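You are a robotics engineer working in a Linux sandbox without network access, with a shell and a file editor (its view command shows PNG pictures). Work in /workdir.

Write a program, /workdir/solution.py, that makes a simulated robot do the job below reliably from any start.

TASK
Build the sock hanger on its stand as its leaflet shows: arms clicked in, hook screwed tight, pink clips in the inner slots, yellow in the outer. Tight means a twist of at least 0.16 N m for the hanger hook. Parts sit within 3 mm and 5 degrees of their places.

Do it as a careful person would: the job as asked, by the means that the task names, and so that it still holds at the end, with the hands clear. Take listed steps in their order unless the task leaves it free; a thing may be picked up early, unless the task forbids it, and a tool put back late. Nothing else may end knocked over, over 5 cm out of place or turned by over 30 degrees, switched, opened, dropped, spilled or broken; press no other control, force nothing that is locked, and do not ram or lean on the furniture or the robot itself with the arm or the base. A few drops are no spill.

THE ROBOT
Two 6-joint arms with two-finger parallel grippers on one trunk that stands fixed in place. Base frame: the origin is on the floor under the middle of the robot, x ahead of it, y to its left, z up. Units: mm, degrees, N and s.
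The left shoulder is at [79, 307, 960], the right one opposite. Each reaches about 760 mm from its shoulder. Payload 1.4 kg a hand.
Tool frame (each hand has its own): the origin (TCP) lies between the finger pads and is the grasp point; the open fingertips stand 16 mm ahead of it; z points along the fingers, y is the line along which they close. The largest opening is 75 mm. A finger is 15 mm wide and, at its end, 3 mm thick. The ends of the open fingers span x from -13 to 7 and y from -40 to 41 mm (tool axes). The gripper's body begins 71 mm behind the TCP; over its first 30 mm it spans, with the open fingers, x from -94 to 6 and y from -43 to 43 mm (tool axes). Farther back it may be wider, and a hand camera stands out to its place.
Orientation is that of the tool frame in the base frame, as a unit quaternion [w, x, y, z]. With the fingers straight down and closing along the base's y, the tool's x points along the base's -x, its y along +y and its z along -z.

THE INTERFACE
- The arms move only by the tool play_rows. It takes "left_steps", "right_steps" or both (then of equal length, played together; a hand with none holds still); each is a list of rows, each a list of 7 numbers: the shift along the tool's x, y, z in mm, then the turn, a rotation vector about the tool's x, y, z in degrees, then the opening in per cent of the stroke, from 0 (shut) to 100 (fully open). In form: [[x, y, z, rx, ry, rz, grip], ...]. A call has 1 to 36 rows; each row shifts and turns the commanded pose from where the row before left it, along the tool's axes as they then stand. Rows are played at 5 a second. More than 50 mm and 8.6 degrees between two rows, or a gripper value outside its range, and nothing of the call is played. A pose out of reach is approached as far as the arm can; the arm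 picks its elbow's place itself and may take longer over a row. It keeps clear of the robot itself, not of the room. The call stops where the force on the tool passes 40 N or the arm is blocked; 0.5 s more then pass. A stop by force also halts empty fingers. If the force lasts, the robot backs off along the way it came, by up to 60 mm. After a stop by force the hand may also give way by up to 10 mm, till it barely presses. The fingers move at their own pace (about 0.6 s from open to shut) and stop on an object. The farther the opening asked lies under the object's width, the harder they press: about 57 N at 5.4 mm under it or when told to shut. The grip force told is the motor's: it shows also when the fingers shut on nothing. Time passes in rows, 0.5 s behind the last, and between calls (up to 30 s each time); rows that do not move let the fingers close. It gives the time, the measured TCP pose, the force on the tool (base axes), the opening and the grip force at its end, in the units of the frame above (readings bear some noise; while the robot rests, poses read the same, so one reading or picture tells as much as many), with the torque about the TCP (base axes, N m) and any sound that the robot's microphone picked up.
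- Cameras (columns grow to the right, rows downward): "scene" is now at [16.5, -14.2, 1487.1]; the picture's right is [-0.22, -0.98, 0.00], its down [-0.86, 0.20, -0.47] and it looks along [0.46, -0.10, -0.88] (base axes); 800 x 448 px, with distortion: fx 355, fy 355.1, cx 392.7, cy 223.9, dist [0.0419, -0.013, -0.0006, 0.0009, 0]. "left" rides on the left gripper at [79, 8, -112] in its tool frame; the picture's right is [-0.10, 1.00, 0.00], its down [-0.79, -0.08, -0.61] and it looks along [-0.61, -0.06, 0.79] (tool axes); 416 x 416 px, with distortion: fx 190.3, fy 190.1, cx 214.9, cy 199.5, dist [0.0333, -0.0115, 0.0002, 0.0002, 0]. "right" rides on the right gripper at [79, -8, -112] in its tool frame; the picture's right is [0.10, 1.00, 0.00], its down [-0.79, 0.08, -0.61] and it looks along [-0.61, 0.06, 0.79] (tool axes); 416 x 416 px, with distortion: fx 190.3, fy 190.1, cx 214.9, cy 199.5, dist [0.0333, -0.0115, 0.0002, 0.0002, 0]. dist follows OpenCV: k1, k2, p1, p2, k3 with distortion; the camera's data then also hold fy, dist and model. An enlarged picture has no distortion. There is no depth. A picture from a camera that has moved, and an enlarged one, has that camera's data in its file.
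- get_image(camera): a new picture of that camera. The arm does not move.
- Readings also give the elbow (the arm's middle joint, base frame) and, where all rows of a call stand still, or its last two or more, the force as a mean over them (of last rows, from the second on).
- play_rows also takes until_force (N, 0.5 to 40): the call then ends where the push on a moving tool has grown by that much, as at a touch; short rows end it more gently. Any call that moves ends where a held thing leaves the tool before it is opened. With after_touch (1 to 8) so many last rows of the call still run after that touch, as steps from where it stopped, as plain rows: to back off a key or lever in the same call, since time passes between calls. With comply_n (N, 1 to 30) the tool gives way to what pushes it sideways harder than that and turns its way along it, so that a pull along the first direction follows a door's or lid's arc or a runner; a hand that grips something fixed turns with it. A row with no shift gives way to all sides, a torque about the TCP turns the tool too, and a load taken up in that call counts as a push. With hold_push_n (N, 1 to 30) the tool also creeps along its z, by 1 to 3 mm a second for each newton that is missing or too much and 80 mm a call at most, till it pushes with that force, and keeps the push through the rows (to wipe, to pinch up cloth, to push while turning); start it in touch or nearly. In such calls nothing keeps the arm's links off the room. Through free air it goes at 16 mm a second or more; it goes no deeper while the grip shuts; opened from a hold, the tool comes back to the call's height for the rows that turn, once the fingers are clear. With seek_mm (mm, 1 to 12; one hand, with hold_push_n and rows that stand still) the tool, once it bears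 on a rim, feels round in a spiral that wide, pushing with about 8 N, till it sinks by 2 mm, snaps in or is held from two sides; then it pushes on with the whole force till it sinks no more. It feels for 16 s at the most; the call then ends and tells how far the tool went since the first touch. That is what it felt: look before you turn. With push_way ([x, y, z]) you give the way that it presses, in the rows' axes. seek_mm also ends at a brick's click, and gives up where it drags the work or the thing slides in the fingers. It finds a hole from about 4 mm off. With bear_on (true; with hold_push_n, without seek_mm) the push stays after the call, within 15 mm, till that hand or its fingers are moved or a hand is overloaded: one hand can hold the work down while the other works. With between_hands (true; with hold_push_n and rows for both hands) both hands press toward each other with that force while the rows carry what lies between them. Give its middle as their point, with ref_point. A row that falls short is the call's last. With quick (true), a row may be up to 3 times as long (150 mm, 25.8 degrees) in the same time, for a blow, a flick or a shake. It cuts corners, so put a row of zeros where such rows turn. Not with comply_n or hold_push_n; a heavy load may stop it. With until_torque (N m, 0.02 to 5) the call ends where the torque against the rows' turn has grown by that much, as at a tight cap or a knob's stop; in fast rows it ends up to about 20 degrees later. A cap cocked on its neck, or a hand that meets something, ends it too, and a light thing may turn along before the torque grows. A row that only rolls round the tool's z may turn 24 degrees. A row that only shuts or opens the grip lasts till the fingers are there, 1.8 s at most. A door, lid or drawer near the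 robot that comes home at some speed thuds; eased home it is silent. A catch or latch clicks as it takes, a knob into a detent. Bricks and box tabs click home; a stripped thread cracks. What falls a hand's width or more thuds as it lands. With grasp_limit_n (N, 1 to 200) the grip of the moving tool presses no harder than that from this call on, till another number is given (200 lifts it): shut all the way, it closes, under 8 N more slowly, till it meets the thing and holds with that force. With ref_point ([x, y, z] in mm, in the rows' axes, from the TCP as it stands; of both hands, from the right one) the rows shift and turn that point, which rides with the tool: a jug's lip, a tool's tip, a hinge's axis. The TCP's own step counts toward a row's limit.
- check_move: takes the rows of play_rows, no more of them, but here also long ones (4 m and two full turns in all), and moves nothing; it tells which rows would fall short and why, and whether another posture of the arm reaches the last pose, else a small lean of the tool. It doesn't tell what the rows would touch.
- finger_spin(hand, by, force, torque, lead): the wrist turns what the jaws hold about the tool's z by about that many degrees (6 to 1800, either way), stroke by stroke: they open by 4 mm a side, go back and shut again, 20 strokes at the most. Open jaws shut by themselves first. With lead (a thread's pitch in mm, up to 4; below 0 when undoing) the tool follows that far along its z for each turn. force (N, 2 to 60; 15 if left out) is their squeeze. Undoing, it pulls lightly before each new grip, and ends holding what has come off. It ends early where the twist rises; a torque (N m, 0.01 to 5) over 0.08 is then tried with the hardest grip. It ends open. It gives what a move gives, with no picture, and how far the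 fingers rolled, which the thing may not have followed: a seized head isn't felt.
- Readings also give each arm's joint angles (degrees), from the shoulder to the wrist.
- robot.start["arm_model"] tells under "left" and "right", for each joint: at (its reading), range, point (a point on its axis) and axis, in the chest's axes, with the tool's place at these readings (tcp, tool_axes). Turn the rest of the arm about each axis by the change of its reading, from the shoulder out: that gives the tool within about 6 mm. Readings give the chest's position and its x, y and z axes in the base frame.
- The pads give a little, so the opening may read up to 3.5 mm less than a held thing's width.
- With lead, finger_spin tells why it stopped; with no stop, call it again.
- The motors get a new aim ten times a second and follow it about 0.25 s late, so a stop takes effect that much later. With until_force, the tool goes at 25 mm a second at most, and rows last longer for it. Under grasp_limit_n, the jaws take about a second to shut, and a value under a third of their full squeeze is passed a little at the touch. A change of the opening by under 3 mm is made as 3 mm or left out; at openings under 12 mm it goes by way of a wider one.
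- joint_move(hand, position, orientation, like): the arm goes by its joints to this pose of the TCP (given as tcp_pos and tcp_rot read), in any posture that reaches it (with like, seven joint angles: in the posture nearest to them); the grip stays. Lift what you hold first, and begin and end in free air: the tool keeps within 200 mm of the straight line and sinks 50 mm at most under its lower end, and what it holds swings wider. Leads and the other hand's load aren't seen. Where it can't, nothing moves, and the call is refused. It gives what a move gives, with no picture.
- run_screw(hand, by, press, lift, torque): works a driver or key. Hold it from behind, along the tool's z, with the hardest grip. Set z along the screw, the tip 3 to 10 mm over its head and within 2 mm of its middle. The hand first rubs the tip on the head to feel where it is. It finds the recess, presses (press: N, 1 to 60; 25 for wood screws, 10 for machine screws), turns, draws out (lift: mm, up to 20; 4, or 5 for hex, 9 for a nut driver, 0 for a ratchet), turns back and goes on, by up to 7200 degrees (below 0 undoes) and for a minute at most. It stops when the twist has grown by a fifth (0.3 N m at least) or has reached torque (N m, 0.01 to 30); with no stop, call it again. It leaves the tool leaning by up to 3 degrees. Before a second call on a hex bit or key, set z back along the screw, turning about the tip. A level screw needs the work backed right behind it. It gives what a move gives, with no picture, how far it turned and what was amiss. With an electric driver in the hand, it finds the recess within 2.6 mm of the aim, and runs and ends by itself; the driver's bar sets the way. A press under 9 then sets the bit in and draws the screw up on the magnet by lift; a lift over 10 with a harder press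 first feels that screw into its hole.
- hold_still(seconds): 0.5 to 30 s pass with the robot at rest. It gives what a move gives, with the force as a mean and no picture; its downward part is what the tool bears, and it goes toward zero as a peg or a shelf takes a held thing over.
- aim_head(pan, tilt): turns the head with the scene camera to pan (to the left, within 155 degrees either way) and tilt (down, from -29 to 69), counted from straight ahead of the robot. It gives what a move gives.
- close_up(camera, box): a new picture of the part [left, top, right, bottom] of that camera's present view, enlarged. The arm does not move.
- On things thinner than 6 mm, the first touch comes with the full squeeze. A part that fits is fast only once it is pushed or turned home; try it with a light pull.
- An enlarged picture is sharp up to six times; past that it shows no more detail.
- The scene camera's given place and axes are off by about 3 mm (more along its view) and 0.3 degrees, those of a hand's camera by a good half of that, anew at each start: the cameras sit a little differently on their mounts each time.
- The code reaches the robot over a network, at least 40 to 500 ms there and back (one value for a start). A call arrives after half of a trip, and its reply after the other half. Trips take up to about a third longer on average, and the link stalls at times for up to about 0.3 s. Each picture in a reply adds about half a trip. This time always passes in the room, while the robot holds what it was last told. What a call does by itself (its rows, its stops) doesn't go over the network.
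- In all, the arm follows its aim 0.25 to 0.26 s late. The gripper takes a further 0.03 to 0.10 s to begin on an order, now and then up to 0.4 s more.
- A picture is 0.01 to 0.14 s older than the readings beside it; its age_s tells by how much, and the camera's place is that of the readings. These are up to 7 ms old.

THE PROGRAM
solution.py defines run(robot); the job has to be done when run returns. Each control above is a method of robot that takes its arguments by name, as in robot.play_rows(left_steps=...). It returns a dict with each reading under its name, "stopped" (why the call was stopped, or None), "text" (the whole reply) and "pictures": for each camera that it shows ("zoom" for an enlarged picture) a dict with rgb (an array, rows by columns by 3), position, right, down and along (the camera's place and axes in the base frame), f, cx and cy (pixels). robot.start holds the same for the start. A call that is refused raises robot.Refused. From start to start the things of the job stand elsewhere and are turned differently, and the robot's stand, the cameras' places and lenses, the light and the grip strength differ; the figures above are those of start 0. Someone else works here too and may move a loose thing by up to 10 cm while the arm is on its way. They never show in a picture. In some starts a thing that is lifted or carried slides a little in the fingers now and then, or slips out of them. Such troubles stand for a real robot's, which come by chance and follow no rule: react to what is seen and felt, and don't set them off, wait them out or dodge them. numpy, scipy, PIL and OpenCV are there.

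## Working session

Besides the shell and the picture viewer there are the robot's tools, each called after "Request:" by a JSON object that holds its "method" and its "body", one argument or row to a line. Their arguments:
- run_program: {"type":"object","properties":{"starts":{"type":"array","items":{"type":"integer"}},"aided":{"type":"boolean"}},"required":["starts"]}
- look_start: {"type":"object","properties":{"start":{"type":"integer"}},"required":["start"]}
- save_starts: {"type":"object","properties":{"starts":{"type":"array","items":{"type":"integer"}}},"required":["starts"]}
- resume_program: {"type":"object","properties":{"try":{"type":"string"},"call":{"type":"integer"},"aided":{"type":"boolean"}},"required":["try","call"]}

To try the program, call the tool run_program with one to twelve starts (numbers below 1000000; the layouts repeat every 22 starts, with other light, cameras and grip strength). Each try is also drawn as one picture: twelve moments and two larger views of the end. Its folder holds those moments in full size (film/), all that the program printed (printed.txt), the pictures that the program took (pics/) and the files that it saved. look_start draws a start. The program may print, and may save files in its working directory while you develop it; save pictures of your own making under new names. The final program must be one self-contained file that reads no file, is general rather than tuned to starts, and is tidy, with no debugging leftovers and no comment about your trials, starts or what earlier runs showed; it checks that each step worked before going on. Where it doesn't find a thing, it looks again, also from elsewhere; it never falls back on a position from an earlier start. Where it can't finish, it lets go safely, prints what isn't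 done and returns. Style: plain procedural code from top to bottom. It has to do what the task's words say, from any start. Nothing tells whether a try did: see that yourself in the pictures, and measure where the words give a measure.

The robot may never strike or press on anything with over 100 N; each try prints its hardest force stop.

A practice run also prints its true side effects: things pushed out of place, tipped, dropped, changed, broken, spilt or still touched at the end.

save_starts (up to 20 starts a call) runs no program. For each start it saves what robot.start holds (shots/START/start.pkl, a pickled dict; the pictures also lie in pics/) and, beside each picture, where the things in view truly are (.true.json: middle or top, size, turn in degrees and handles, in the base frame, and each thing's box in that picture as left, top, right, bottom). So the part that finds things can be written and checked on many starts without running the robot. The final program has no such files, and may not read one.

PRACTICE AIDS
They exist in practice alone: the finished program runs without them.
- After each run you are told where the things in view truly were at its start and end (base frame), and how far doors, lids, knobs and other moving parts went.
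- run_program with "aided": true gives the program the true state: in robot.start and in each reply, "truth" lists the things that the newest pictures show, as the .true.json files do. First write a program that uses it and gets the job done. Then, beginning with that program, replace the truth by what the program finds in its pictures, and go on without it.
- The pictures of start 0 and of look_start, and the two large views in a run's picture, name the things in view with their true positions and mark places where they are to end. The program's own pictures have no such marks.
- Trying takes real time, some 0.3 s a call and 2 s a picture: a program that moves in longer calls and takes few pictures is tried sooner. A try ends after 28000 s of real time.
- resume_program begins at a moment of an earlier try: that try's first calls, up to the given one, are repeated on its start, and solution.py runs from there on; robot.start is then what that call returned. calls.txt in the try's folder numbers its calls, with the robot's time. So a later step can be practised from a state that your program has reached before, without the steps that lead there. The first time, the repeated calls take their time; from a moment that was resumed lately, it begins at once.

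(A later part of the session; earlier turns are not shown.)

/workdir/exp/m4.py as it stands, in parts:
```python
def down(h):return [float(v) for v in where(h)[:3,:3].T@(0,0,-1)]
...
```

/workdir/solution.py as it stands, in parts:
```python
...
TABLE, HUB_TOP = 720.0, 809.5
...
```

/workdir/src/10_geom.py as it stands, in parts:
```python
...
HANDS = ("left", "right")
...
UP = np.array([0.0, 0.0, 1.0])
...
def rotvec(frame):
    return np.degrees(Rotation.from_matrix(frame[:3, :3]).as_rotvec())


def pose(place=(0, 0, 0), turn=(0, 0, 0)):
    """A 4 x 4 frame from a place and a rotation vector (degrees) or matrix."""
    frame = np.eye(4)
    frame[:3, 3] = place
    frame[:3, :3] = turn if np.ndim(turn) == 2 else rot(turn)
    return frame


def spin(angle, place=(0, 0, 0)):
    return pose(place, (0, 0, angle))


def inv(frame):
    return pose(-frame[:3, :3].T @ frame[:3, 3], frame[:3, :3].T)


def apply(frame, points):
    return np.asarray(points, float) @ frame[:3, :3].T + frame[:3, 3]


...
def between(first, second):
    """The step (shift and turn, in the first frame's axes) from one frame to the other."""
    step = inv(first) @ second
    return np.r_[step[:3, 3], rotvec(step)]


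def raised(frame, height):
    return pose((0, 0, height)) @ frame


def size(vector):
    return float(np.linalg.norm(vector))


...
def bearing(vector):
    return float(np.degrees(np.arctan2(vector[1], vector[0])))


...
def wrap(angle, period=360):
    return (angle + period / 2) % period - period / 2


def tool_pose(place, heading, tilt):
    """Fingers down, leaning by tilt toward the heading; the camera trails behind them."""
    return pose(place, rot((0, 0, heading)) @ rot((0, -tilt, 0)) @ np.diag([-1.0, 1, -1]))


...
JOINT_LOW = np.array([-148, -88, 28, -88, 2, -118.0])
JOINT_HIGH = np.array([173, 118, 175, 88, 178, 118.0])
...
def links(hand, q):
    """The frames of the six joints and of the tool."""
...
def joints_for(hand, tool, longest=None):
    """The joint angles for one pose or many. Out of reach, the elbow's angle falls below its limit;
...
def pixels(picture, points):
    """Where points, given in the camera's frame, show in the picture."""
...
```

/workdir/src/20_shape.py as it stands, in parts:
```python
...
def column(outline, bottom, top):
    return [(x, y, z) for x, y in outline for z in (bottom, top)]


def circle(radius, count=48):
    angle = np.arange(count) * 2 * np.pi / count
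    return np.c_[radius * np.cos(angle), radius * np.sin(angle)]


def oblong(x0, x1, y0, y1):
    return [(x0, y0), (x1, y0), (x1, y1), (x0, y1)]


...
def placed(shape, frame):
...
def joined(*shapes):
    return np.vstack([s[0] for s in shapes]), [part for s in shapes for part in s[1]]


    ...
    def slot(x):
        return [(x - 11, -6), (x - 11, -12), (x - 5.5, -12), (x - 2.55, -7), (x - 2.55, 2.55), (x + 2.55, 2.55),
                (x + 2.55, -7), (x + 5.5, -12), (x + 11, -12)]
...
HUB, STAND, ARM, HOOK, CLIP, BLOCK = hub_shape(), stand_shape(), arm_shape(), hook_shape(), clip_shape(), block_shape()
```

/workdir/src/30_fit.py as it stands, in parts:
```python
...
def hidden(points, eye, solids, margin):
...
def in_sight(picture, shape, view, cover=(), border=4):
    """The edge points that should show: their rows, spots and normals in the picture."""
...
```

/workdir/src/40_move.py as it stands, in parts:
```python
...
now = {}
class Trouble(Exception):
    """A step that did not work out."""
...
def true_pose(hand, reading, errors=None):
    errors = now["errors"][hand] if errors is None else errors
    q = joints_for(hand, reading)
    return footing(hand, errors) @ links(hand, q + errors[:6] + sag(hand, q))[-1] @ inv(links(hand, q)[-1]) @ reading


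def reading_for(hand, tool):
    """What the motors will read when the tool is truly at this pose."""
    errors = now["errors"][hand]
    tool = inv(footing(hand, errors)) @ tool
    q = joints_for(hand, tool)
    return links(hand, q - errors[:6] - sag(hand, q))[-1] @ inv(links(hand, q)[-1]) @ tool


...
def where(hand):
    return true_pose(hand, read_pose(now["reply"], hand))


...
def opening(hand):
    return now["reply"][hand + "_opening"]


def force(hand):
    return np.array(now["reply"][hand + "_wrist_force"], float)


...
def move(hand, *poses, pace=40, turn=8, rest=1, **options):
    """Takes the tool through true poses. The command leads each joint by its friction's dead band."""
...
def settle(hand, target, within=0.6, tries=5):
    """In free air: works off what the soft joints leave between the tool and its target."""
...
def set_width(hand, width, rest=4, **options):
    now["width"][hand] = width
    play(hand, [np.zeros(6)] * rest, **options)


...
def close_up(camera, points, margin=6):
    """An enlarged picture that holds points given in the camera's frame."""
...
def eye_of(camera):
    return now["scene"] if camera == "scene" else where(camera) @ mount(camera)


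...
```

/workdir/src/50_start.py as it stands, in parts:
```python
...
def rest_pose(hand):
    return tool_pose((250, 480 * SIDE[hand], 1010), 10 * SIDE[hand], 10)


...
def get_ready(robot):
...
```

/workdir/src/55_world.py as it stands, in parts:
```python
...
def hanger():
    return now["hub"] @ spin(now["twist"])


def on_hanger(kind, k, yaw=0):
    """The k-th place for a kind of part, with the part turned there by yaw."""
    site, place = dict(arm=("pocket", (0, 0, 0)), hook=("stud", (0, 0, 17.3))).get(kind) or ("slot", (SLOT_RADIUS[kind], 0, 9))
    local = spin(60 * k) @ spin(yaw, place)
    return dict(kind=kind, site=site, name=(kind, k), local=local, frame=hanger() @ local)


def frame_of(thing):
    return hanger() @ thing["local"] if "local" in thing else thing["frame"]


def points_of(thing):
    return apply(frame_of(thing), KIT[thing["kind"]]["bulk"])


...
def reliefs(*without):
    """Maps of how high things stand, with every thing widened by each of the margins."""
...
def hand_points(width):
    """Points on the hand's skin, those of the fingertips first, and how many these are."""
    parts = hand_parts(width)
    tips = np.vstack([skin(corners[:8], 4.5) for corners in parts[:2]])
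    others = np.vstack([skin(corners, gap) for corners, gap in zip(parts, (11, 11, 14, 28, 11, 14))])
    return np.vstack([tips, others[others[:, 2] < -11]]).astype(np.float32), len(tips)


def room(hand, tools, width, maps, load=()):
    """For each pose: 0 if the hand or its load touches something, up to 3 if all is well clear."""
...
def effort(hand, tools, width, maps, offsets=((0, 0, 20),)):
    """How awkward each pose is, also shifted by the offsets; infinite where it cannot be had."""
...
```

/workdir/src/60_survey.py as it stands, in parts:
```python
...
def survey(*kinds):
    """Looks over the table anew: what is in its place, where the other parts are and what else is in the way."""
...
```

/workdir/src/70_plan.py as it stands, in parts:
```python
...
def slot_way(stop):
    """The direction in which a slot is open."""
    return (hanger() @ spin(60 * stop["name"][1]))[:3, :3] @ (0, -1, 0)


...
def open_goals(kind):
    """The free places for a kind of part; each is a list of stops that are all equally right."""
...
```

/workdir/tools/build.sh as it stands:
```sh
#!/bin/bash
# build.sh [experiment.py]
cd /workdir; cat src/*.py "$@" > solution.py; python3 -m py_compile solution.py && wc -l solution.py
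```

```bash
cd /workdir && for r in 018 019 020; do echo "## $r"; tail -n 22 runs/${r}_start7/printed.txt | cut -c1-200; done; head -c 2500 runs/023_start7/printed.txt
```

```text
## 018
19 1780 hub 0.96 [ 0.2  0.1 -5.8] hook 0.88 [ 10.4 -11.9] hd -30 [-4.4  1.1 -1.3] 0.1  
19 1790 hub 0.95 [-0.   0.1 -5.8] hook 0.82 [ 10.4 -22. ] hd -40 [-0.2  0.8 -0.6] 0.1  
19 1800 hub 0.96 [ 0.  -0.2 -5.6] hook 0.85 [ 10.4 -32.9] hd -50 [ 3.1 -2.3 -1.3] 0.11  
19 1810 hub 0.96 [ 0.1 -0.3 -5.4] hook 0.88 [ 10.2 -42.3] hd -60 [-4.   0.1 -1.8] 0.11  
19 1820 hub 0.97 [ 0.2  0.3 -5.6] hook 0.83 [ 10.2 -53. ] hd -70 [-5.  -0.3  0.6] 0.09  
19 1830 hub 0.95 [-0.3  0.2 -5.6] hook 0.85 [ 10.3 -62.8] hd -80 [-5.4  0.4 -0.2] 0.1  
20 1840 hub 0.94 [ 0.4 -0.  -5.5] hook 0.85 [ 10.2 -72.8] hd -25 [ 0.3 -1.2 -1.2] 0.07  
20 1850 hub 0.98 [-0.1 -0.2 -5.7] hook 0.85 [ 10.2 -82.5] hd -35 [ 2.9 -1.  -0.7] 0.07  
20 1860 hub 0.92 [ 0.3  0.  -5.1] hook 0.82 [ 10.2 -91.9] hd -45 [-6.2  1.3 -3.7] 0.08  
20 1870 hub 0.91 [ 0.  -0.1 -5.6] hook 0.86 [  10.2 -102.4] hd -55 [-6.2  1.6 -0.7] 0.11  
20 1880 hub 0.95 [ 0.  -0.2 -5.6] hook 0.87 [  10.1 -112.4] hd -65 [-6.7  1.2  0.1] 0.08  
20 1890 hub 0.95 [-0.2 -0.4 -5.8] hook 0.86 [  10.1 -122. ] hd -75 [-6.6  1.7 -0.3] 0.08  
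20 1900 hub 0.96 [-0.  -0.1 -5.7] hook 0.86 [  10.  -132.5] hd -85 [-8.   1.2  0.2] 0.06  
21 1910 hub 0.93 [-0.2 -0.  -5.6] hook 0.53 [  10.1 -143.5] hd 30 [ 6.5 -2.9  2.1] 0.07  
21 1920 hub 0.95 [-0.1  0.1 -5.9] hook 0.87 [  10.  -149.1] hd 20 [ 4.3 -3.2  1.7] 0.11  
21 1930 hub 0.95 [-0.   0.2 -5.6] hook 0.86 [  10.  -159.2] hd 10 [-5.7  3.5  0. ] 0.06  
21 1940 hub 0.92 [-0.1  0.1 -5.8] hook 0.89 [   9.9 -168.6] hd 0 [ 6.3 -3.2  1.1] 0.12  
21 1950 hub 0.96 [-0.1  0.  -7. ] hook 0.85 [   9.9 -177. ] hd -9 [ 4.3 -2.8  3.2] 0.15  
21 1960 hub 0.96 [-0.3  0.1 -8.4] hook 0.88 [  9.9 173.5] hd -20 [ 1.8 -1.7 -0.4] 0.28  
21 1970 hub 0.95 [ -0.2   0.2 -10.1] hook 0.82 [  9.8 165.8] hd -29 [-4.4  0.5  1.7] 0.34  
21 1980 hub 0.96 [ -0.3   0.2 -16.7] hook 0.89 [  9.8 162.9] hd -38 [-6.   0.4  1.9] 0.63  
end 1980 hub 0.57 [ -0.2   0.1 -19.9] hook 0.84 [   9.8 -172.8] hd -41 [-4.4  1.   1.2] 0.05  
## 019
grip r t 701.8 [ 433.7  -161.96  822.52] [-0.21  0.28  0.3  -0.04  0.06  0.05] F [1.5 0.5 0.4] [0.01, -0.02, 0.0] op 11.5 52.1  ['stops so far: 13, the hardest at 40 N']
up r t 703.5 [ 433.92 -162.49  861.44]  F [ 0.3  0.7 -2.7] [-0.01, -0.04, -0.01] op 11.5 52.2  ['stops so far: 13, the hardest at 40 N']
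   fit 14 right 0.78 306 [-0.24  0.05 -0.37 -0.15 -0.08 -0.11]
-36.39525084842586
   fit 15 right 0.31 310 [-0.69 -1.41 -1.89  0.03 -0.63 -3.08]
   fit 16 right 0.79 388 [ 2.83  4.46  2.6  -0.2   0.2   1.36]
rel [116.56 -47.12  31.37   0.87  -0.91  -5.54]
   fit 17 right 0.35 321 [ 0.29 -1.04 -2.09 -0.81  3.72  0.98]
   fit 18 right 0.76 370 [ 0.94  0.53  0.66  0.19 -0.01 -0.29]
rel [115.59 -48.11  21.87  -0.21   3.28  -3.53]
-10 r t 721.1 [612.36 -15.01 851.27] [-38.02 -30.04   7.75   1.24   2.66  -2.83] F [ 2.1  0.2 -2.8] [-0.05, 0.08, -0.06] op 11.5 52.0  ['right hand out of reach, approached as far as the arm can: row 
-6 r t 722.0 [611.91 -14.88 850.97] [-38.46 -29.91   7.45   1.26   2.8   -2.69] F [ 1.1 -0.4 -2.5] [-0.02, 0.13, -0.04] op 11.5 52.0  ['right hand out of reach, approached as far as the arm can: row 1
-3 r t 722.8 [613.02 -13.93 851.42] [-37.36 -28.96   7.91   1.27   2.41  -2.6 ] F [ 1.7  0.4 -3.3] [-0.07, 0.09, -0.06] op 11.5 52.2  ['right hand out of reach, approached as far as the arm can: row 1
0 r t 723.6 [613.23 -13.22 853.39] [-37.15 -28.26   9.88   1.38   2.18  -2.58] F [-0.1  0.3 -1.8] [0.01, 0.07, -0.02] op 11.5 51.9  ['right hand out of reach, approached as far as the arm can: row 1 (
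1 r t 724.4 [613.2  -12.71 853.34] [-37.18 -27.74   9.82   1.46   2.18  -2.41] F [ 1.1  0.7 -3.2] [-0.03, 0.06, -0.04] op 11.5 52.4  ['right hand out of reach, approached as far as the arm can: row 1 
   fit 19 right 0.28 326 [ 0.08 -0.87 -1.8  -0.74  0.83  4.95]
   fit 20 right 0.72 356 [-1.06  0.84  0.49  0.16 -0.14 -0.02]
rel [113.68 -46.82  15.77  -1.     3.64   2.61]
down r t 725.8 [613.21 -11.67 853.08] [-36.73 -27.97   8.79   1.28   2.18  -2.08] F [ 0.2 -1.  -0.8] [0.02, 0.08, -0.03] op 11.5 52.2  ['right hand out of reach, approached as far as the arm can: row 
   fit 21 right 0.16 250 [ 4.83  3.08  5.58  2.64 -6.42 -6.85]
   fit 22 right 0.7 440 [ 0.24  0.35 -0.12  0.02 -0.14 -0.35]
seat [129.61   3.53  14.39   2.63  -6.28  -6.5 ]
## 020
grip r t 695.4 [ 428.63 -162.17  820.45] [-0.01 -0.2  -0.12 -0.12 -0.14  0.1 ] F [0.  0.4 1.6] [-0.04, 0.12, 0.03] op 11.3 51.4  
up r t 697.0 [ 428.54 -162.59  859.54]  F [ 0.4  0.9 -3.2] [0.0, -0.05, -0.01] op 11.3 52.1  
   fit 14 right 0.73 286 [-0.51 -0.71 -1.94  0.12 -0.01  1.56]
51.56934402412894 55.55947327739848 [26.69 59.54 61.04  7.82 84.03 -5.79]
   fit 15 right 0.63 285 [ 0.16  0.21 -0.31  0.15 -0.12  1.94]
   fit 16 right 0.81 368 [-1.54 -3.79  0.21  0.2   0.43  0.91]
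rel [127.05 -26.28  14.97   0.36  -0.73   0.93]
   fit 17 right 0.69 283 [ 0.26  0.04  0.71 -0.91  0.62 -0.53]
   fit 18 right 0.83 360 [-0.68 -0.4   1.1   0.21  0.12  0.66]
rel [125.07 -20.13  13.83  -0.98   0.69  -1.37]
-10 r t 718.1 [626.08  -2.72 847.7 ] [-5.89 -6.75 10.58  0.4  -0.27  0.47] F [-7.  -3.2 -0.1] [0.03, -0.05, 0.03] op 11.3 52.3  
-6 r t 719.3 [627.48  -0.72 841.17] [-4.49 -4.75  4.05  0.   -0.02 -0.07] F [-6.9 -4.2  1.2] [0.02, -0.02, 0.05] op 11.3 52.3  
-3 r t 720.3 [630.09   1.91 842.45] [-1.88 -2.12  5.33  0.01 -0.11 -0.08] F [-7.6 -5.3  1. ] [0.01, -0.03, 0.04] op 11.3 52.0  
0 r t 721.3 [631.81   4.13 841.85] [-0.16  0.1   4.74  0.06 -0.16 -0.15] F [-6.5 -4.6  1. ] [0.01, -0.05, 0.01] op 11.3 52.1  
1 r t 722.3 [632.54   5.55 842.28] [ 0.57  1.52  5.16 -0.21  0.03  0.01] F [-7.1 -4.6 -0.6] [0.06, -0.05, 0.01] op 11.3 52.3  
   fit 19 right 0.7 263 [-0.23  0.09  0.3  -0.53 -0.21 -1.31]
   fit 20 right 0.86 401 [-0.42 -0.71 -1.6  -0.32 -0.11  1.73]
rel [124.7   -1.58  15.8   -0.39  -0.21  -3.03]
down r t 724.0 [633.87   5.94 837.17] [-0.02 -0.61  1.37  0.06  0.43 -0.78] F [-7.9 -4.   0.6] [0.05, -0.05, -0.01] op 11.3 52.0  
   fit 21 right 0.85 308 [ 0.58  0.81  2.2  -0.94  0.63 -0.33]
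   fit 22 right 0.75 397 [ 1.25  0.61  1.14 -0.21  0.08  0.37]
seat [124.32  -0.63  10.23  -0.73   0.56  -0.69]
69.44891801918081
1 l t 11.2 [453.91 -69.1  748.37]  F [-3.4  3.9  2.2] [-0.02, -0.08, -0.06] op 0.0 37.5  
2 l t 12.5 [453.74 -72.32 741.19]  F [-3.5  5.9  1.3] [-0.03, -0.04, -0.02] op 0.0 37.5  
3 l t 14.1 [460.45 -86.43 744.28]  F [-4.4  4.7  1.9] [-0.04, -0.04, 0.0] op 0.0 37.2  
4 l t 15.5 [463.05 -96.8  744.2 ]  F [-5.1  5.9  2. ] [-0.04, -0.07, -0.04] op 0.0 37.7  
5 l t 16.8 [ 468.01 -105.55  744.69]  F [ 0.5 -0.1  0. ] [0.02, 0.04, -0.01] op 0.0 37.9  
6 l t 18.0 [ 470.51 -114.34  743.83]  F [-4.5  5.5  2.6] [0.02, 0.0, 0.0] op 0.0 37.6  
64.75575095625894
1 l t 24.0 [ 438.37 -122.97  742.84]  F [-4.2  4.4  2.5] [-0.05, -0.02, -0.07] op 0.0 38.1  
2 l t 25.2 [ 440.45 -132.01  744.44]  F [-2.6  4.8  1.4] [-0.02, -0.02, -0.03] op 0.0 37.3  
3 l t 26.6 [ 441.91 -138.09  740.17]  F [-4.   6.2  1.6] [-0.03, -0.06, 0.0] op 0.0 37.4  
4 l t 28.1 [ 448.01 -150.59  744.8 ]  F [-6.6  9.3  2.4] [-0.02, -0.05, -0.03] op 0.0 37.6  
5 l t 29.4 [ 452.09 -158.8   745.12]  F [-4.8  6.   2.5] [0.01, -0.06, -0.01] op 0.0 38.0  
6 l t 30.9 [ 455.17 -170.77  745.38]  F [-5.4  6.1  1.5] [-0.02, -0.06, -0.07] op 0.0 37.6  
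7 l t 32.1 [ 460.26 -178.57  742.69]  F [-5.8  7.   1.8] [0.01, -0.04, -0.01] op 0.0 38.3  
```

```bash
cd /workdir && cat > src/75_carry.py <<'EOF'


# ---------------------------------------------------------------- taking and carrying
# now["holding"] tells the hand, the kind of part and, as "held", its frame in the tool's frame.

def load_of(hand):
    holding = now["holding"]
    return apply(holding["held"], KIT[holding["kind"]]["points"]) if holding and holding["hand"] == hand else ()


def crossing(hand, start, end, height):
    """Poses from above start to above end, no lower than the height, straight in the joints' angles."""
    ends = np.array([reading_for(hand, raised(p, max(0, height - p[2, 3]))) for p in (start, end)])
    ends = joints_for(hand, ends, 509).clip(JOINT_LOW + 2, JOINT_HIGH - 2)
    count = int(np.ptp(ends, axis=0).max() / 5) + 2
    return np.array([true_pose(hand, links(hand, q)[-1]) for q in np.linspace(*ends, count)])


def travel(hand, target):
    """Up, across at the lowest height that is well clear, and down to the target."""
    start, maps, paths = where(hand), reliefs(), []
    for height in np.arange(min(start[2, 3], target[2, 3]), 1070, 20):
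        path = crossing(hand, start, target, height)
        crowding = np.array([1000, 20, 4, 0])[room(hand, raised(path, -14), max(opening(hand), now["width"][hand]), maps, load_of(hand))]
        paths.append((crowding.sum() + height / 20, path))
        if not crowding.any():
            break
    path = min(paths, key=lambda entry: entry[0])[1]
    for leg in (path[:1], path[1:], [target]):
        if size(between(where(hand), leg[-1])) > 2 and not move(hand, *leg):
            raise Trouble("the %s hand met something on its way" % hand)


def park(hand):
    if size(where(hand)[:3, 3] - rest_pose(hand)[:3, 3]) > 40:
        travel(hand, rest_pose(hand))


def other(hand):
    return HANDS[hand == "left"]


def around(frame, *without):
    """The solids of what stands near a frame and may hide it."""
    near = [thing for thing in now["things"] + list(now["built"].values()) if not any(thing is it for it in without)
            and np.linalg.norm(points_of(thing)[::9] - frame[:3, 3], axis=1).min() < 45]
    shapes = [placed(KIT[thing["kind"]]["shape"], frame_of(thing)) for thing in near]
    return joined(placed(BLOCK, now["block"]), placed(HUB, hanger()), *shapes)[1]


def focus_of(kind):
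    return column(oblong(15, 90, -12, 9), -10, 9) if kind == "arm" else None


def has_colour(kind, fit):
    """Whether a fitted part shows the colour of its kind."""
    picture, (edges, solids) = fit["picture"], KIT[kind]["shape"]
    points = apply(fit["view"], KIT[kind]["points"])
    u, v = np.round(pixels(picture, points[~hidden(points, np.zeros(3), fit["cover"], 1.0)])).astype(int).T
    height, width = picture["rgb"].shape[:2]
    inside = (u >= 0) & (u < width) & (v >= 0) & (v < height)
    if not inside.any():
        return False
    red, green, blue = np.median(picture["rgb"][v[inside], u[inside]], axis=0) / now["white"]
    return dict(arm=blue > 1.3 * red, hook=True, pink=red > 1.3 * green and blue > 0.8 * green, yellow=green > 1.4 * blue)[kind]


def find(hand, thing, frame, reach):
    """Where the hand's camera sees a thing that should be within reach (mm) of a frame."""
    kind = thing["kind"]
    pivot = pose(apply(frame, KIT[kind]["spot"]))
    turns = (0,) if reach < 5 else (0, -4, 4) if kind == "arm" else (0, -10, 10)
    fit = sight(hand, KIT[kind]["shape"], [pivot @ spin(turn) @ inv(pivot) @ frame for turn in turns], reach,
                (4, 4, 3, 2, 2, 4), around(frame, thing), focus_of(kind))
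    if fit["share"] < 0.55 or not has_colour(kind, fit):
        raise Trouble("a %s part is not where it was seen" % kind)
    return fit["frame"]


def check_grip():
    holding = now["holding"]
    if not -4 < opening(holding["hand"]) - KIT[holding["kind"]]["thick"] < 1.5:
        raise Trouble("the fingers do not hold the %s part" % holding["kind"])


def in_hand(wide=False, cover=()):
    """Sees anew how the held part sits in the fingers; if it has slid, it is sought more widely."""
    check_grip()
    hand, kind, held = (now["holding"][key] for key in ("hand", "kind", "held"))
    pad = pose((0, 0, 12))
    guesses = [where(hand) @ pad @ pose(turn=(0, turn, 0)) @ inv(pad) @ held for turn in ((0, -7, 7, -15, 15, -25, 25) if wide else (0,))]
    fit = sight(hand, KIT[kind]["shape"], guesses, 8 if wide else 3, np.array([1, 1, 1, 1, 1, 1.5]) * (3 if wide else 1.5), cover, focus_of(kind))
    if fit["share"] < (0.45 if wide else 0.6):
        if wide:
            raise Trouble("the %s part is not seen in the fingers" % kind)
        return in_hand(True, cover)
    now["holding"]["held"] = inv(where(hand)) @ fit["frame"]
    return fit["frame"]


def over_table(tool, width, level):
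    """The pose, lifted if need be so that the fingertips stay clear of the table's level."""
    return raised(tool, max(0, level + 1.5 - apply(tool, hand_points(width)[0])[:, 2].min()))


def pick(thing, hand, grip):
    """Takes a thing, guided by the hand's camera, and lifts it clear."""
    kind, frame = thing["kind"], frame_of(thing)
    park(other(hand))
    now["width"][hand] = KIT[kind]["wide"]
    travel(hand, raised(frame @ grip, 35))
    frame = find(hand, thing, frame, 12)
    for height in (12, 0):
        level = apply(frame, KIT[kind]["bulk"])[:, 2].min() if thing["site"] == "table" else TABLE
        tool = over_table(frame @ grip, KIT[kind]["wide"], level)
        if not move(hand, raised(tool, height), pace=10):
            raise Trouble("the fingers met something beside the %s part" % kind)
        frame = find(hand, thing, frame, 3) if height else frame
    settle(hand, tool, 0.8, 3)
    set_width(hand, 0)
    now["things"] = [it for it in now["things"] if it is not thing]
    now["holding"] = dict(hand=hand, kind=kind, held=inv(grip) if thing["site"] != "table" else pose(inv(tool)[:3] @ frame[:, 3] * (1, 0, 1) + inv(grip)[:3, 3] * (0, 1, 0), inv(grip)[:3, :3]))
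    check_grip()
    if thing["site"] == "slot":
        way_out = [raised(tool, 5), pose(slot_way(thing) * 28) @ raised(tool, 5)]
    else:
        way_out = [raised(tool, 20), raised(tool, 40)]
    if not all(move(hand, step, pace=8, rest=0) for step in way_out):
        raise Trouble("the %s part does not come free" % kind)
    in_hand(True)


def unload(hand):
    """Eases off until the tool no longer presses down."""
    for _ in range(6):
        if force(hand)[2] < 4:
            break
        play(hand, [np.r_[where(hand)[2, :3] * force(hand)[2] / 4, 0, 0, 0]] * 3)


def release(hand, width, height=35):
    """Opens the fingers and lifts the hand straight off."""
    set_width(hand, width)
    now["holding"] = None
    move(hand, raised(where(hand), height), pace=12)
EOF
cat > src/80_build.py <<'EOF'


# ---------------------------------------------------------------- putting parts in their places

def aim(frame):
    """The tool's pose that brings the held part to a frame."""
    return frame @ inv(now["holding"]["held"])


def downward(hand):
    return [float(v) for v in -where(hand)[2, :3]]


def built_shape():
    """The hub with the roots of its arms, in the hub's frame."""
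    root = ARM[0][ARM[0][:, 0] < 62], ARM[1]
    return joined(HUB, *[placed(root, spin(60 * k)) for kind, k in now["built"] if kind == "arm"])


def see_hub(hand, cover=(), turns=(0,)):
    """Where the hand's camera sees the hub; its twist on the stand is noted."""
    for turns, reach in ((turns, 5), ((0, -4, 4, -8, 8, -13), 10)):
        fit = sight(hand, built_shape(), [hanger() @ spin(turn) for turn in turns], reach, (3, 3, 3, 0.7, 0.7, 4), cover, HUB[0][::9, :3])
        if fit["share"] > 0.6:
            now["twist"] = between(now["hub"], fit["frame"])[5]
            return fit["frame"]
    raise Trouble("the hand's camera does not make out the hub")


def onto_table(hand, stop, slant):
    """Sets the held part down on the table."""
    kind = stop["kind"]
    pivot = aim(stop["frame"]) @ pose((0, 0, 12))
    frame = pivot @ pose(turn=(0, slant, 0)) @ inv(pivot) @ stop["frame"]
    frame = raised(frame, TABLE - apply(frame, KIT[kind]["bulk"])[:, 2].min())
    travel(hand, raised(aim(frame), 30))
    in_hand()
    tool = over_table(aim(frame), KIT[kind]["wide"], TABLE)
    move(hand, raised(tool, 8), pace=10)
    move(hand, raised(tool, -3), pace=3, until_force=4)
    unload(hand)
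    release(hand, KIT[kind]["wide"])
    now["things"].append(stop)
    stop["frame"] = find(hand, stop, stop["frame"], 15)


def into_pocket(hand, stop):
    """Lines an arm's peg up with its pocket, lowers it in and presses it home."""
    seat = spin(60 * stop["name"][1])
    travel(hand, raised(aim(stop["frame"]), 24))
    for attempt in range(3):
        for height in (15, 13.5):
            arm = in_hand()
            tool = aim(see_hub(hand, placed(ARM, arm)[1]) @ stop["local"])
            settle(hand, raised(tool, height), 0.5)
        move(hand, raised(tool, 8), raised(tool, 0), pace=3)
        heard = False
        for push in (12, 26, 30):
            play(hand, [np.zeros(6)] * 8, hold_push_n=push, push_way=downward(hand))
            heard = "snap" in now["reply"]["text"] or "click" in now["reply"]["text"]
            if heard or push == 12 and where(hand)[2, 3] - tool[2, 3] > 3:
                break
        unload(hand)
        if heard:
            release(hand, 20)
            now["built"][stop["name"]] = on_hanger(*stop["name"])
            return
        move(hand, raised(tool, 20), pace=6)
    raise Trouble("an arm does not click in")


def see_slot(hand, stop, cover=(), reach=6):
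    """Where the hand's camera sees the arm that holds a slot."""
    k, radius = stop["name"][1], SLOT_RADIUS[stop["kind"]]
    frame = hanger() @ spin(60 * k)
    hung = [part for thing in now["built"].values() if thing["site"] == "slot" and thing["name"][1] == k
            for part in placed(CLIP, frame_of(thing))[1]]
    for turns in ((0,), (0, -3, 3, -6, 6)):
        fit = sight(hand, ARM, [hanger() @ spin(60 * k + turn) for turn in turns], reach, (3, 3, 3, 1, 1, 1.5), list(cover) + hung,
                    column(oblong(45, 136, -12, 9), 0, 9))
        if fit["share"] > 0.6:
            now["twist"] += np.degrees(apply(inv(frame) @ fit["frame"], (radius, 0, 9))[1] / radius) * 0.8
            return fit["frame"] @ spin(-60 * k)
    raise Trouble("the hand's camera does not make out an arm's slot")


def into_slot(hand, stop):
    """Slides a clip's stem into its slot from the side and lets its head down on the arm."""
    def tool(hub, out, up):
        return pose(slot_way(stop) * out + UP * up) @ aim(hub @ stop["local"])

    travel(hand, tool(hanger(), 29, 7))
    for out in (21, 15):
        hub = see_slot(hand, stop, placed(CLIP, in_hand())[1])
        settle(hand, tool(hub, out, 6), 0.6)
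    for out, up in ((7, 6), (-1.3, 5), (-1.3, 0.5)):
        if not move(hand, tool(hub, out, up), pace=3):
            raise Trouble("a clip met something on its way into the slot")
    release(hand, 26, 25)
    if "bound" in stop:
        now["things"].append(stop)
    else:
        now["built"][stop["name"]] = stop
    clip = find(hand, stop, hub @ stop["local"], 4)
    print("seat", between(see_slot(hand, stop, placed(CLIP, clip)[1]) @ stop["local"], clip))


def heading_of(tool):
    return bearing(tool[:3, 1]) - 90


def wind(hand, axis, angle, **options):
    """Swings the tool about an upright axis, clockwise by the angle."""
    start, count = where(hand), int(abs(angle) / 6) + 1
    return move(hand, *[pose(axis) @ spin(-angle * (i + 1) / count) @ pose(-axis) @ start for i in range(count)], **options)


def onto_stud(hand, stop):
    """Sets the hook on the stud and starts its thread under a light push."""
    travel(hand, raised(aim(stop["frame"]), 22))
    for height in (10, 6):
        hook = in_hand()
        hub = see_hub(hand, placed(HOOK, hook)[1])
        tool = aim(hub @ stop["local"])
        settle(hand, raised(tool, height), 0.5)
    move(hand, raised(tool, -1), pace=2)
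    axis, maps = hub[:3, 3], reliefs()
    swings = np.array([pose(axis) @ spin(-angle) @ pose(-axis) @ tool for angle in range(10, 130, 10)])
    angle = 10 * np.append(np.isinf(effort(hand, swings, 64, maps)), True).argmax()
    wind(hand, axis, angle, hold_push_n=4, push_way=downward(hand))
    unload(hand)
    frame = where(hand) @ now["holding"]["held"]
    release(hand, 66, 20)
    now["built"][stop["name"]] = on_hanger("hook", 0, bearing(frame[:3, 0]) - bearing(hanger()[:3, 0]))
    screw_tight()


def screwing_grip():
    """The hand, the tilt and the range of headings that give the longest strokes at the stud."""
    headings, maps, best = np.arange(-150, 151, 5), reliefs(now["built"]["hook", 0]), (0,)
    for hand, tilt in itertools.product(HANDS, range(30, 55, 5)):
        tools = np.array([collar_grip(10, heading, tilt) for heading in headings])
        free = effort(hand, tools, 66, maps, ((0, 0, 8),)) < 3.5
        for good, run in itertools.groupby(headings, lambda heading: free[headings == heading][0]):
            run = list(run)
            if good:
                best = max(best, (min(run[-1] - run[0], 150) - tilt / 2, hand, tilt, run[0], run[-1]))
    if best[0] < 40:
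        raise Trouble("no hand has room to turn the hook")
    return best[1:]


def collar_grip(height, heading, tilt):
    return tool_pose(now["hub"][:3, 3] + UP * (height + 10), heading, tilt) @ pose((0, 0, -12))


def see_hook(hand, yaw, height):
    """How the hook stands on the stud: its bearing and its height over the hub."""
    hub = see_hub(hand, placed(HOOK, spin(yaw, now["hub"][:3, 3] + UP * height))[1], (0, -4, 4))
    guess = hub @ spin(yaw - bearing(hub[:3, 0]), UP * height)
    fit = sight(hand, HOOK, [guess @ spin(turn) for turn in (0, -12, 12)], 2, (0.3, 0.3, 2, 0.3, 0.3, 8))
    if fit["share"] < 0.5:
        raise Trouble("the hook is not seen on the stud")
    return bearing(fit["frame"][:3, 0]), between(hub, fit["frame"])[2]


def screw_tight():
    """Turns the hook stroke by stroke. The hub gives on its stand like a spring, so its twist shows the torque."""
    hook = now["built"]["hook", 0]
    hand, tilt, last, first = screwing_grip()
    print("screwing", hand, tilt, last, first)
    yaw, height, axis, running = bearing(frame_of(hook)[:3, 0]), hook["local"][2, 3], now["hub"][:3, 3], []
    park(other(hand))
    now["width"][hand] = 66
    travel(hand, raised(collar_grip(height, first, tilt), 25))
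    yaw, height = see_hook(hand, yaw, height)
    heading = first
    for stroke in range(60):
        start = max(a for a in range(last, first + 1, 5) if abs(wrap(yaw - a, 180)) < 46)
        move(hand, *[collar_grip(height, a, tilt) for a in np.linspace(heading, start, int(abs(start - heading) / 6) + 2)])
        set_width(hand, 0)
        heading = start
        while heading > last + 3:
            angle = min(heading - last, 150 if height > 11.3 else 30 if height > 10.7 else 8)
            move(hand, *[collar_grip(height, a, tilt) for a in np.linspace(heading, heading - angle, int(angle / 6) + 2)[1:]], until_torque=0.3)
            turned = wrap(heading - heading_of(where(hand)))
            heading -= turned
            yaw, height = see_hook(hand, yaw - turned, height)
            running.append(now["twist"])
            print("stroke", stroke, round(heading), round(yaw), round(height, 2), round(now["twist"], 1), now["reply"][hand + "_ft_torque"][2], now["reply"]["stopped"])
            if now["twist"] < np.median(running) - 3.8 and height < 10.8:
                wind(hand, axis, now["twist"] - 1)
                release(hand, 66, 25)
                yaw, height = see_hook(hand, yaw + 8, height)
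                hook["local"] = spin(yaw - bearing(hanger()[:3, 0]), UP * height)
                return
        set_width(hand, 66, 3)
    raise Trouble("the hook does not get tight")


# ---------------------------------------------------------------- the job

def bring(kind):
    thing, hand, grip, stop, slant = choose(kind)
    print(now["reply"]["clock"], kind, thing["site"], frame_of(thing)[:3, 3].round(), hand, "->", stop["site"], stop.get("name"), "via" * ("bound" in stop), now.pop("log"))
    pick(thing, hand, grip)
    if stop["site"] == "table":
        onto_table(hand, stop, slant)
    else:
        dict(pocket=into_pocket, stud=onto_stud, slot=into_slot)[stop["site"]](hand, stop)


def run(robot):
    get_ready(robot)
    survey()
    for kind in COUNTS:
        while open_goals(kind):
            bring(kind)
    for hand in HANDS:
        park(hand)
EOF
cat > exp/common.py <<'EOF'
import pickle,os,time,traceback
np.set_printoptions(precision=2,suppress=True,linewidth=170)
_log=open('log.txt','w');_print=print
def print(*a):
    _print(*a,file=_log);_log.flush()
def extra(r):
    return [l for l in r['text'].split('\n') if l and not l.startswith(('left_','right_','clock','chest','head','left joints','right joints','stops so far'))]
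def show(h,tag='',T=None):
    r=now['reply'];W=where(h)
    print(tag,h[0],'t',r['clock'],W[:3,3],'' if T is None else np.r_[W[:3,3]-T[:3,3],rotvec(W@inv(T))],'F',force(h),'op',opening(h),r['stopped'] or '',extra(r) or '')
def save(name):
    pickle.dump({k:v for k,v in now.items() if k!='robot'},open(name+'.pkl','wb'))
def load(robot,name):
    now.update(pickle.load(open(name,'rb')));now.update(robot=Counted(robot),reply=robot.start)
def snap(cam,P,r,tag=''):
    C=eye_of(cam);pts=apply(inv(C),np.array(P,float)+np.vstack([np.eye(3),-np.eye(3)])*r)
    return close_up(cam,pts,2)
def draw(p,m,X,cover=(),scale=2,im=None,col=(255,0,0)):
    if im is None:im=cv2.resize(p['rgb'],None,fx=scale,fy=scale,interpolation=cv2.INTER_CUBIC)
    for u in in_sight(p,m,X,cover)[1]:
        cv2.circle(im,tuple(int(v) for v in((u+.5)*scale-.5)*16),12,col,-1,cv2.LINE_AA,4)
    return im
_sight=sight;_n=[0];_calls=[0]
class Counted:
    def __init__(s,r):s.r=r;s.start=r.start;s.Refused=r.Refused
    def __getattr__(s,k):
        f=getattr(s.r,k)
        def g(**a):
            _calls[0]+=1;return f(**a)
        return g
def sight(camera,shape,guesses,reach,give,cover=(),focus=None):
    import sys
    f=_sight(camera,shape,guesses,reach,give,cover,focus);_n[0]+=1
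    if 'picture' in f:
        im=draw(f['picture'],shape,f['view'],f['cover'],1.5);cv2.putText(im,f"{_n[0]} {f['share']:.2f} {f['count']}",(5,30),0,1,(0,255,0),2)
        cv2.imwrite(f'fit{_n[0]:03d}.jpg',im[:,:,::-1],[1,80])
    print('   fit',_n[0],sys._getframe(1).f_code.co_name,camera[0],round(f['share'],2),f['count'],between(guesses[0],f['frame']))
    return f
_play=play
def play(hand,steps,**o):
    import sys
    d=_play(hand,steps,**o);r=now['reply']
    if r['stopped'] or extra(r) or 'hold_push_n' in o or abs(force(hand)).max()>16:show(hand,'   play#%d %s %s'%(_calls[0],sys._getframe(2).f_code.co_name,o.get('hold_push_n','')))
    return d
_choose=choose
def choose(kind):
    save('at%04d'%_calls[0]);print('--- call',_calls[0],'real',round(time.time()-_t0))
    return _choose(kind)
_run=run;_t0=time.time()
def run(robot):
    try:
        (main if 'main' in globals() else lambda r:_run(Counted(r)))(robot)
    except Exception:
        t=traceback.format_exc();print(t);_print(t[-600:])
    _print('calls',_calls[0],'real',round(time.time()-_t0),'built',len(now.get('built',())))
EOF
python3 - <<'EOF'
import re
p='/workdir/src/70_plan.py';s=open(p).read()
print(s.count('now["log"]'))
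EOF
tools/build.sh exp/common.py
```

```text
1
1568 solution.py
```

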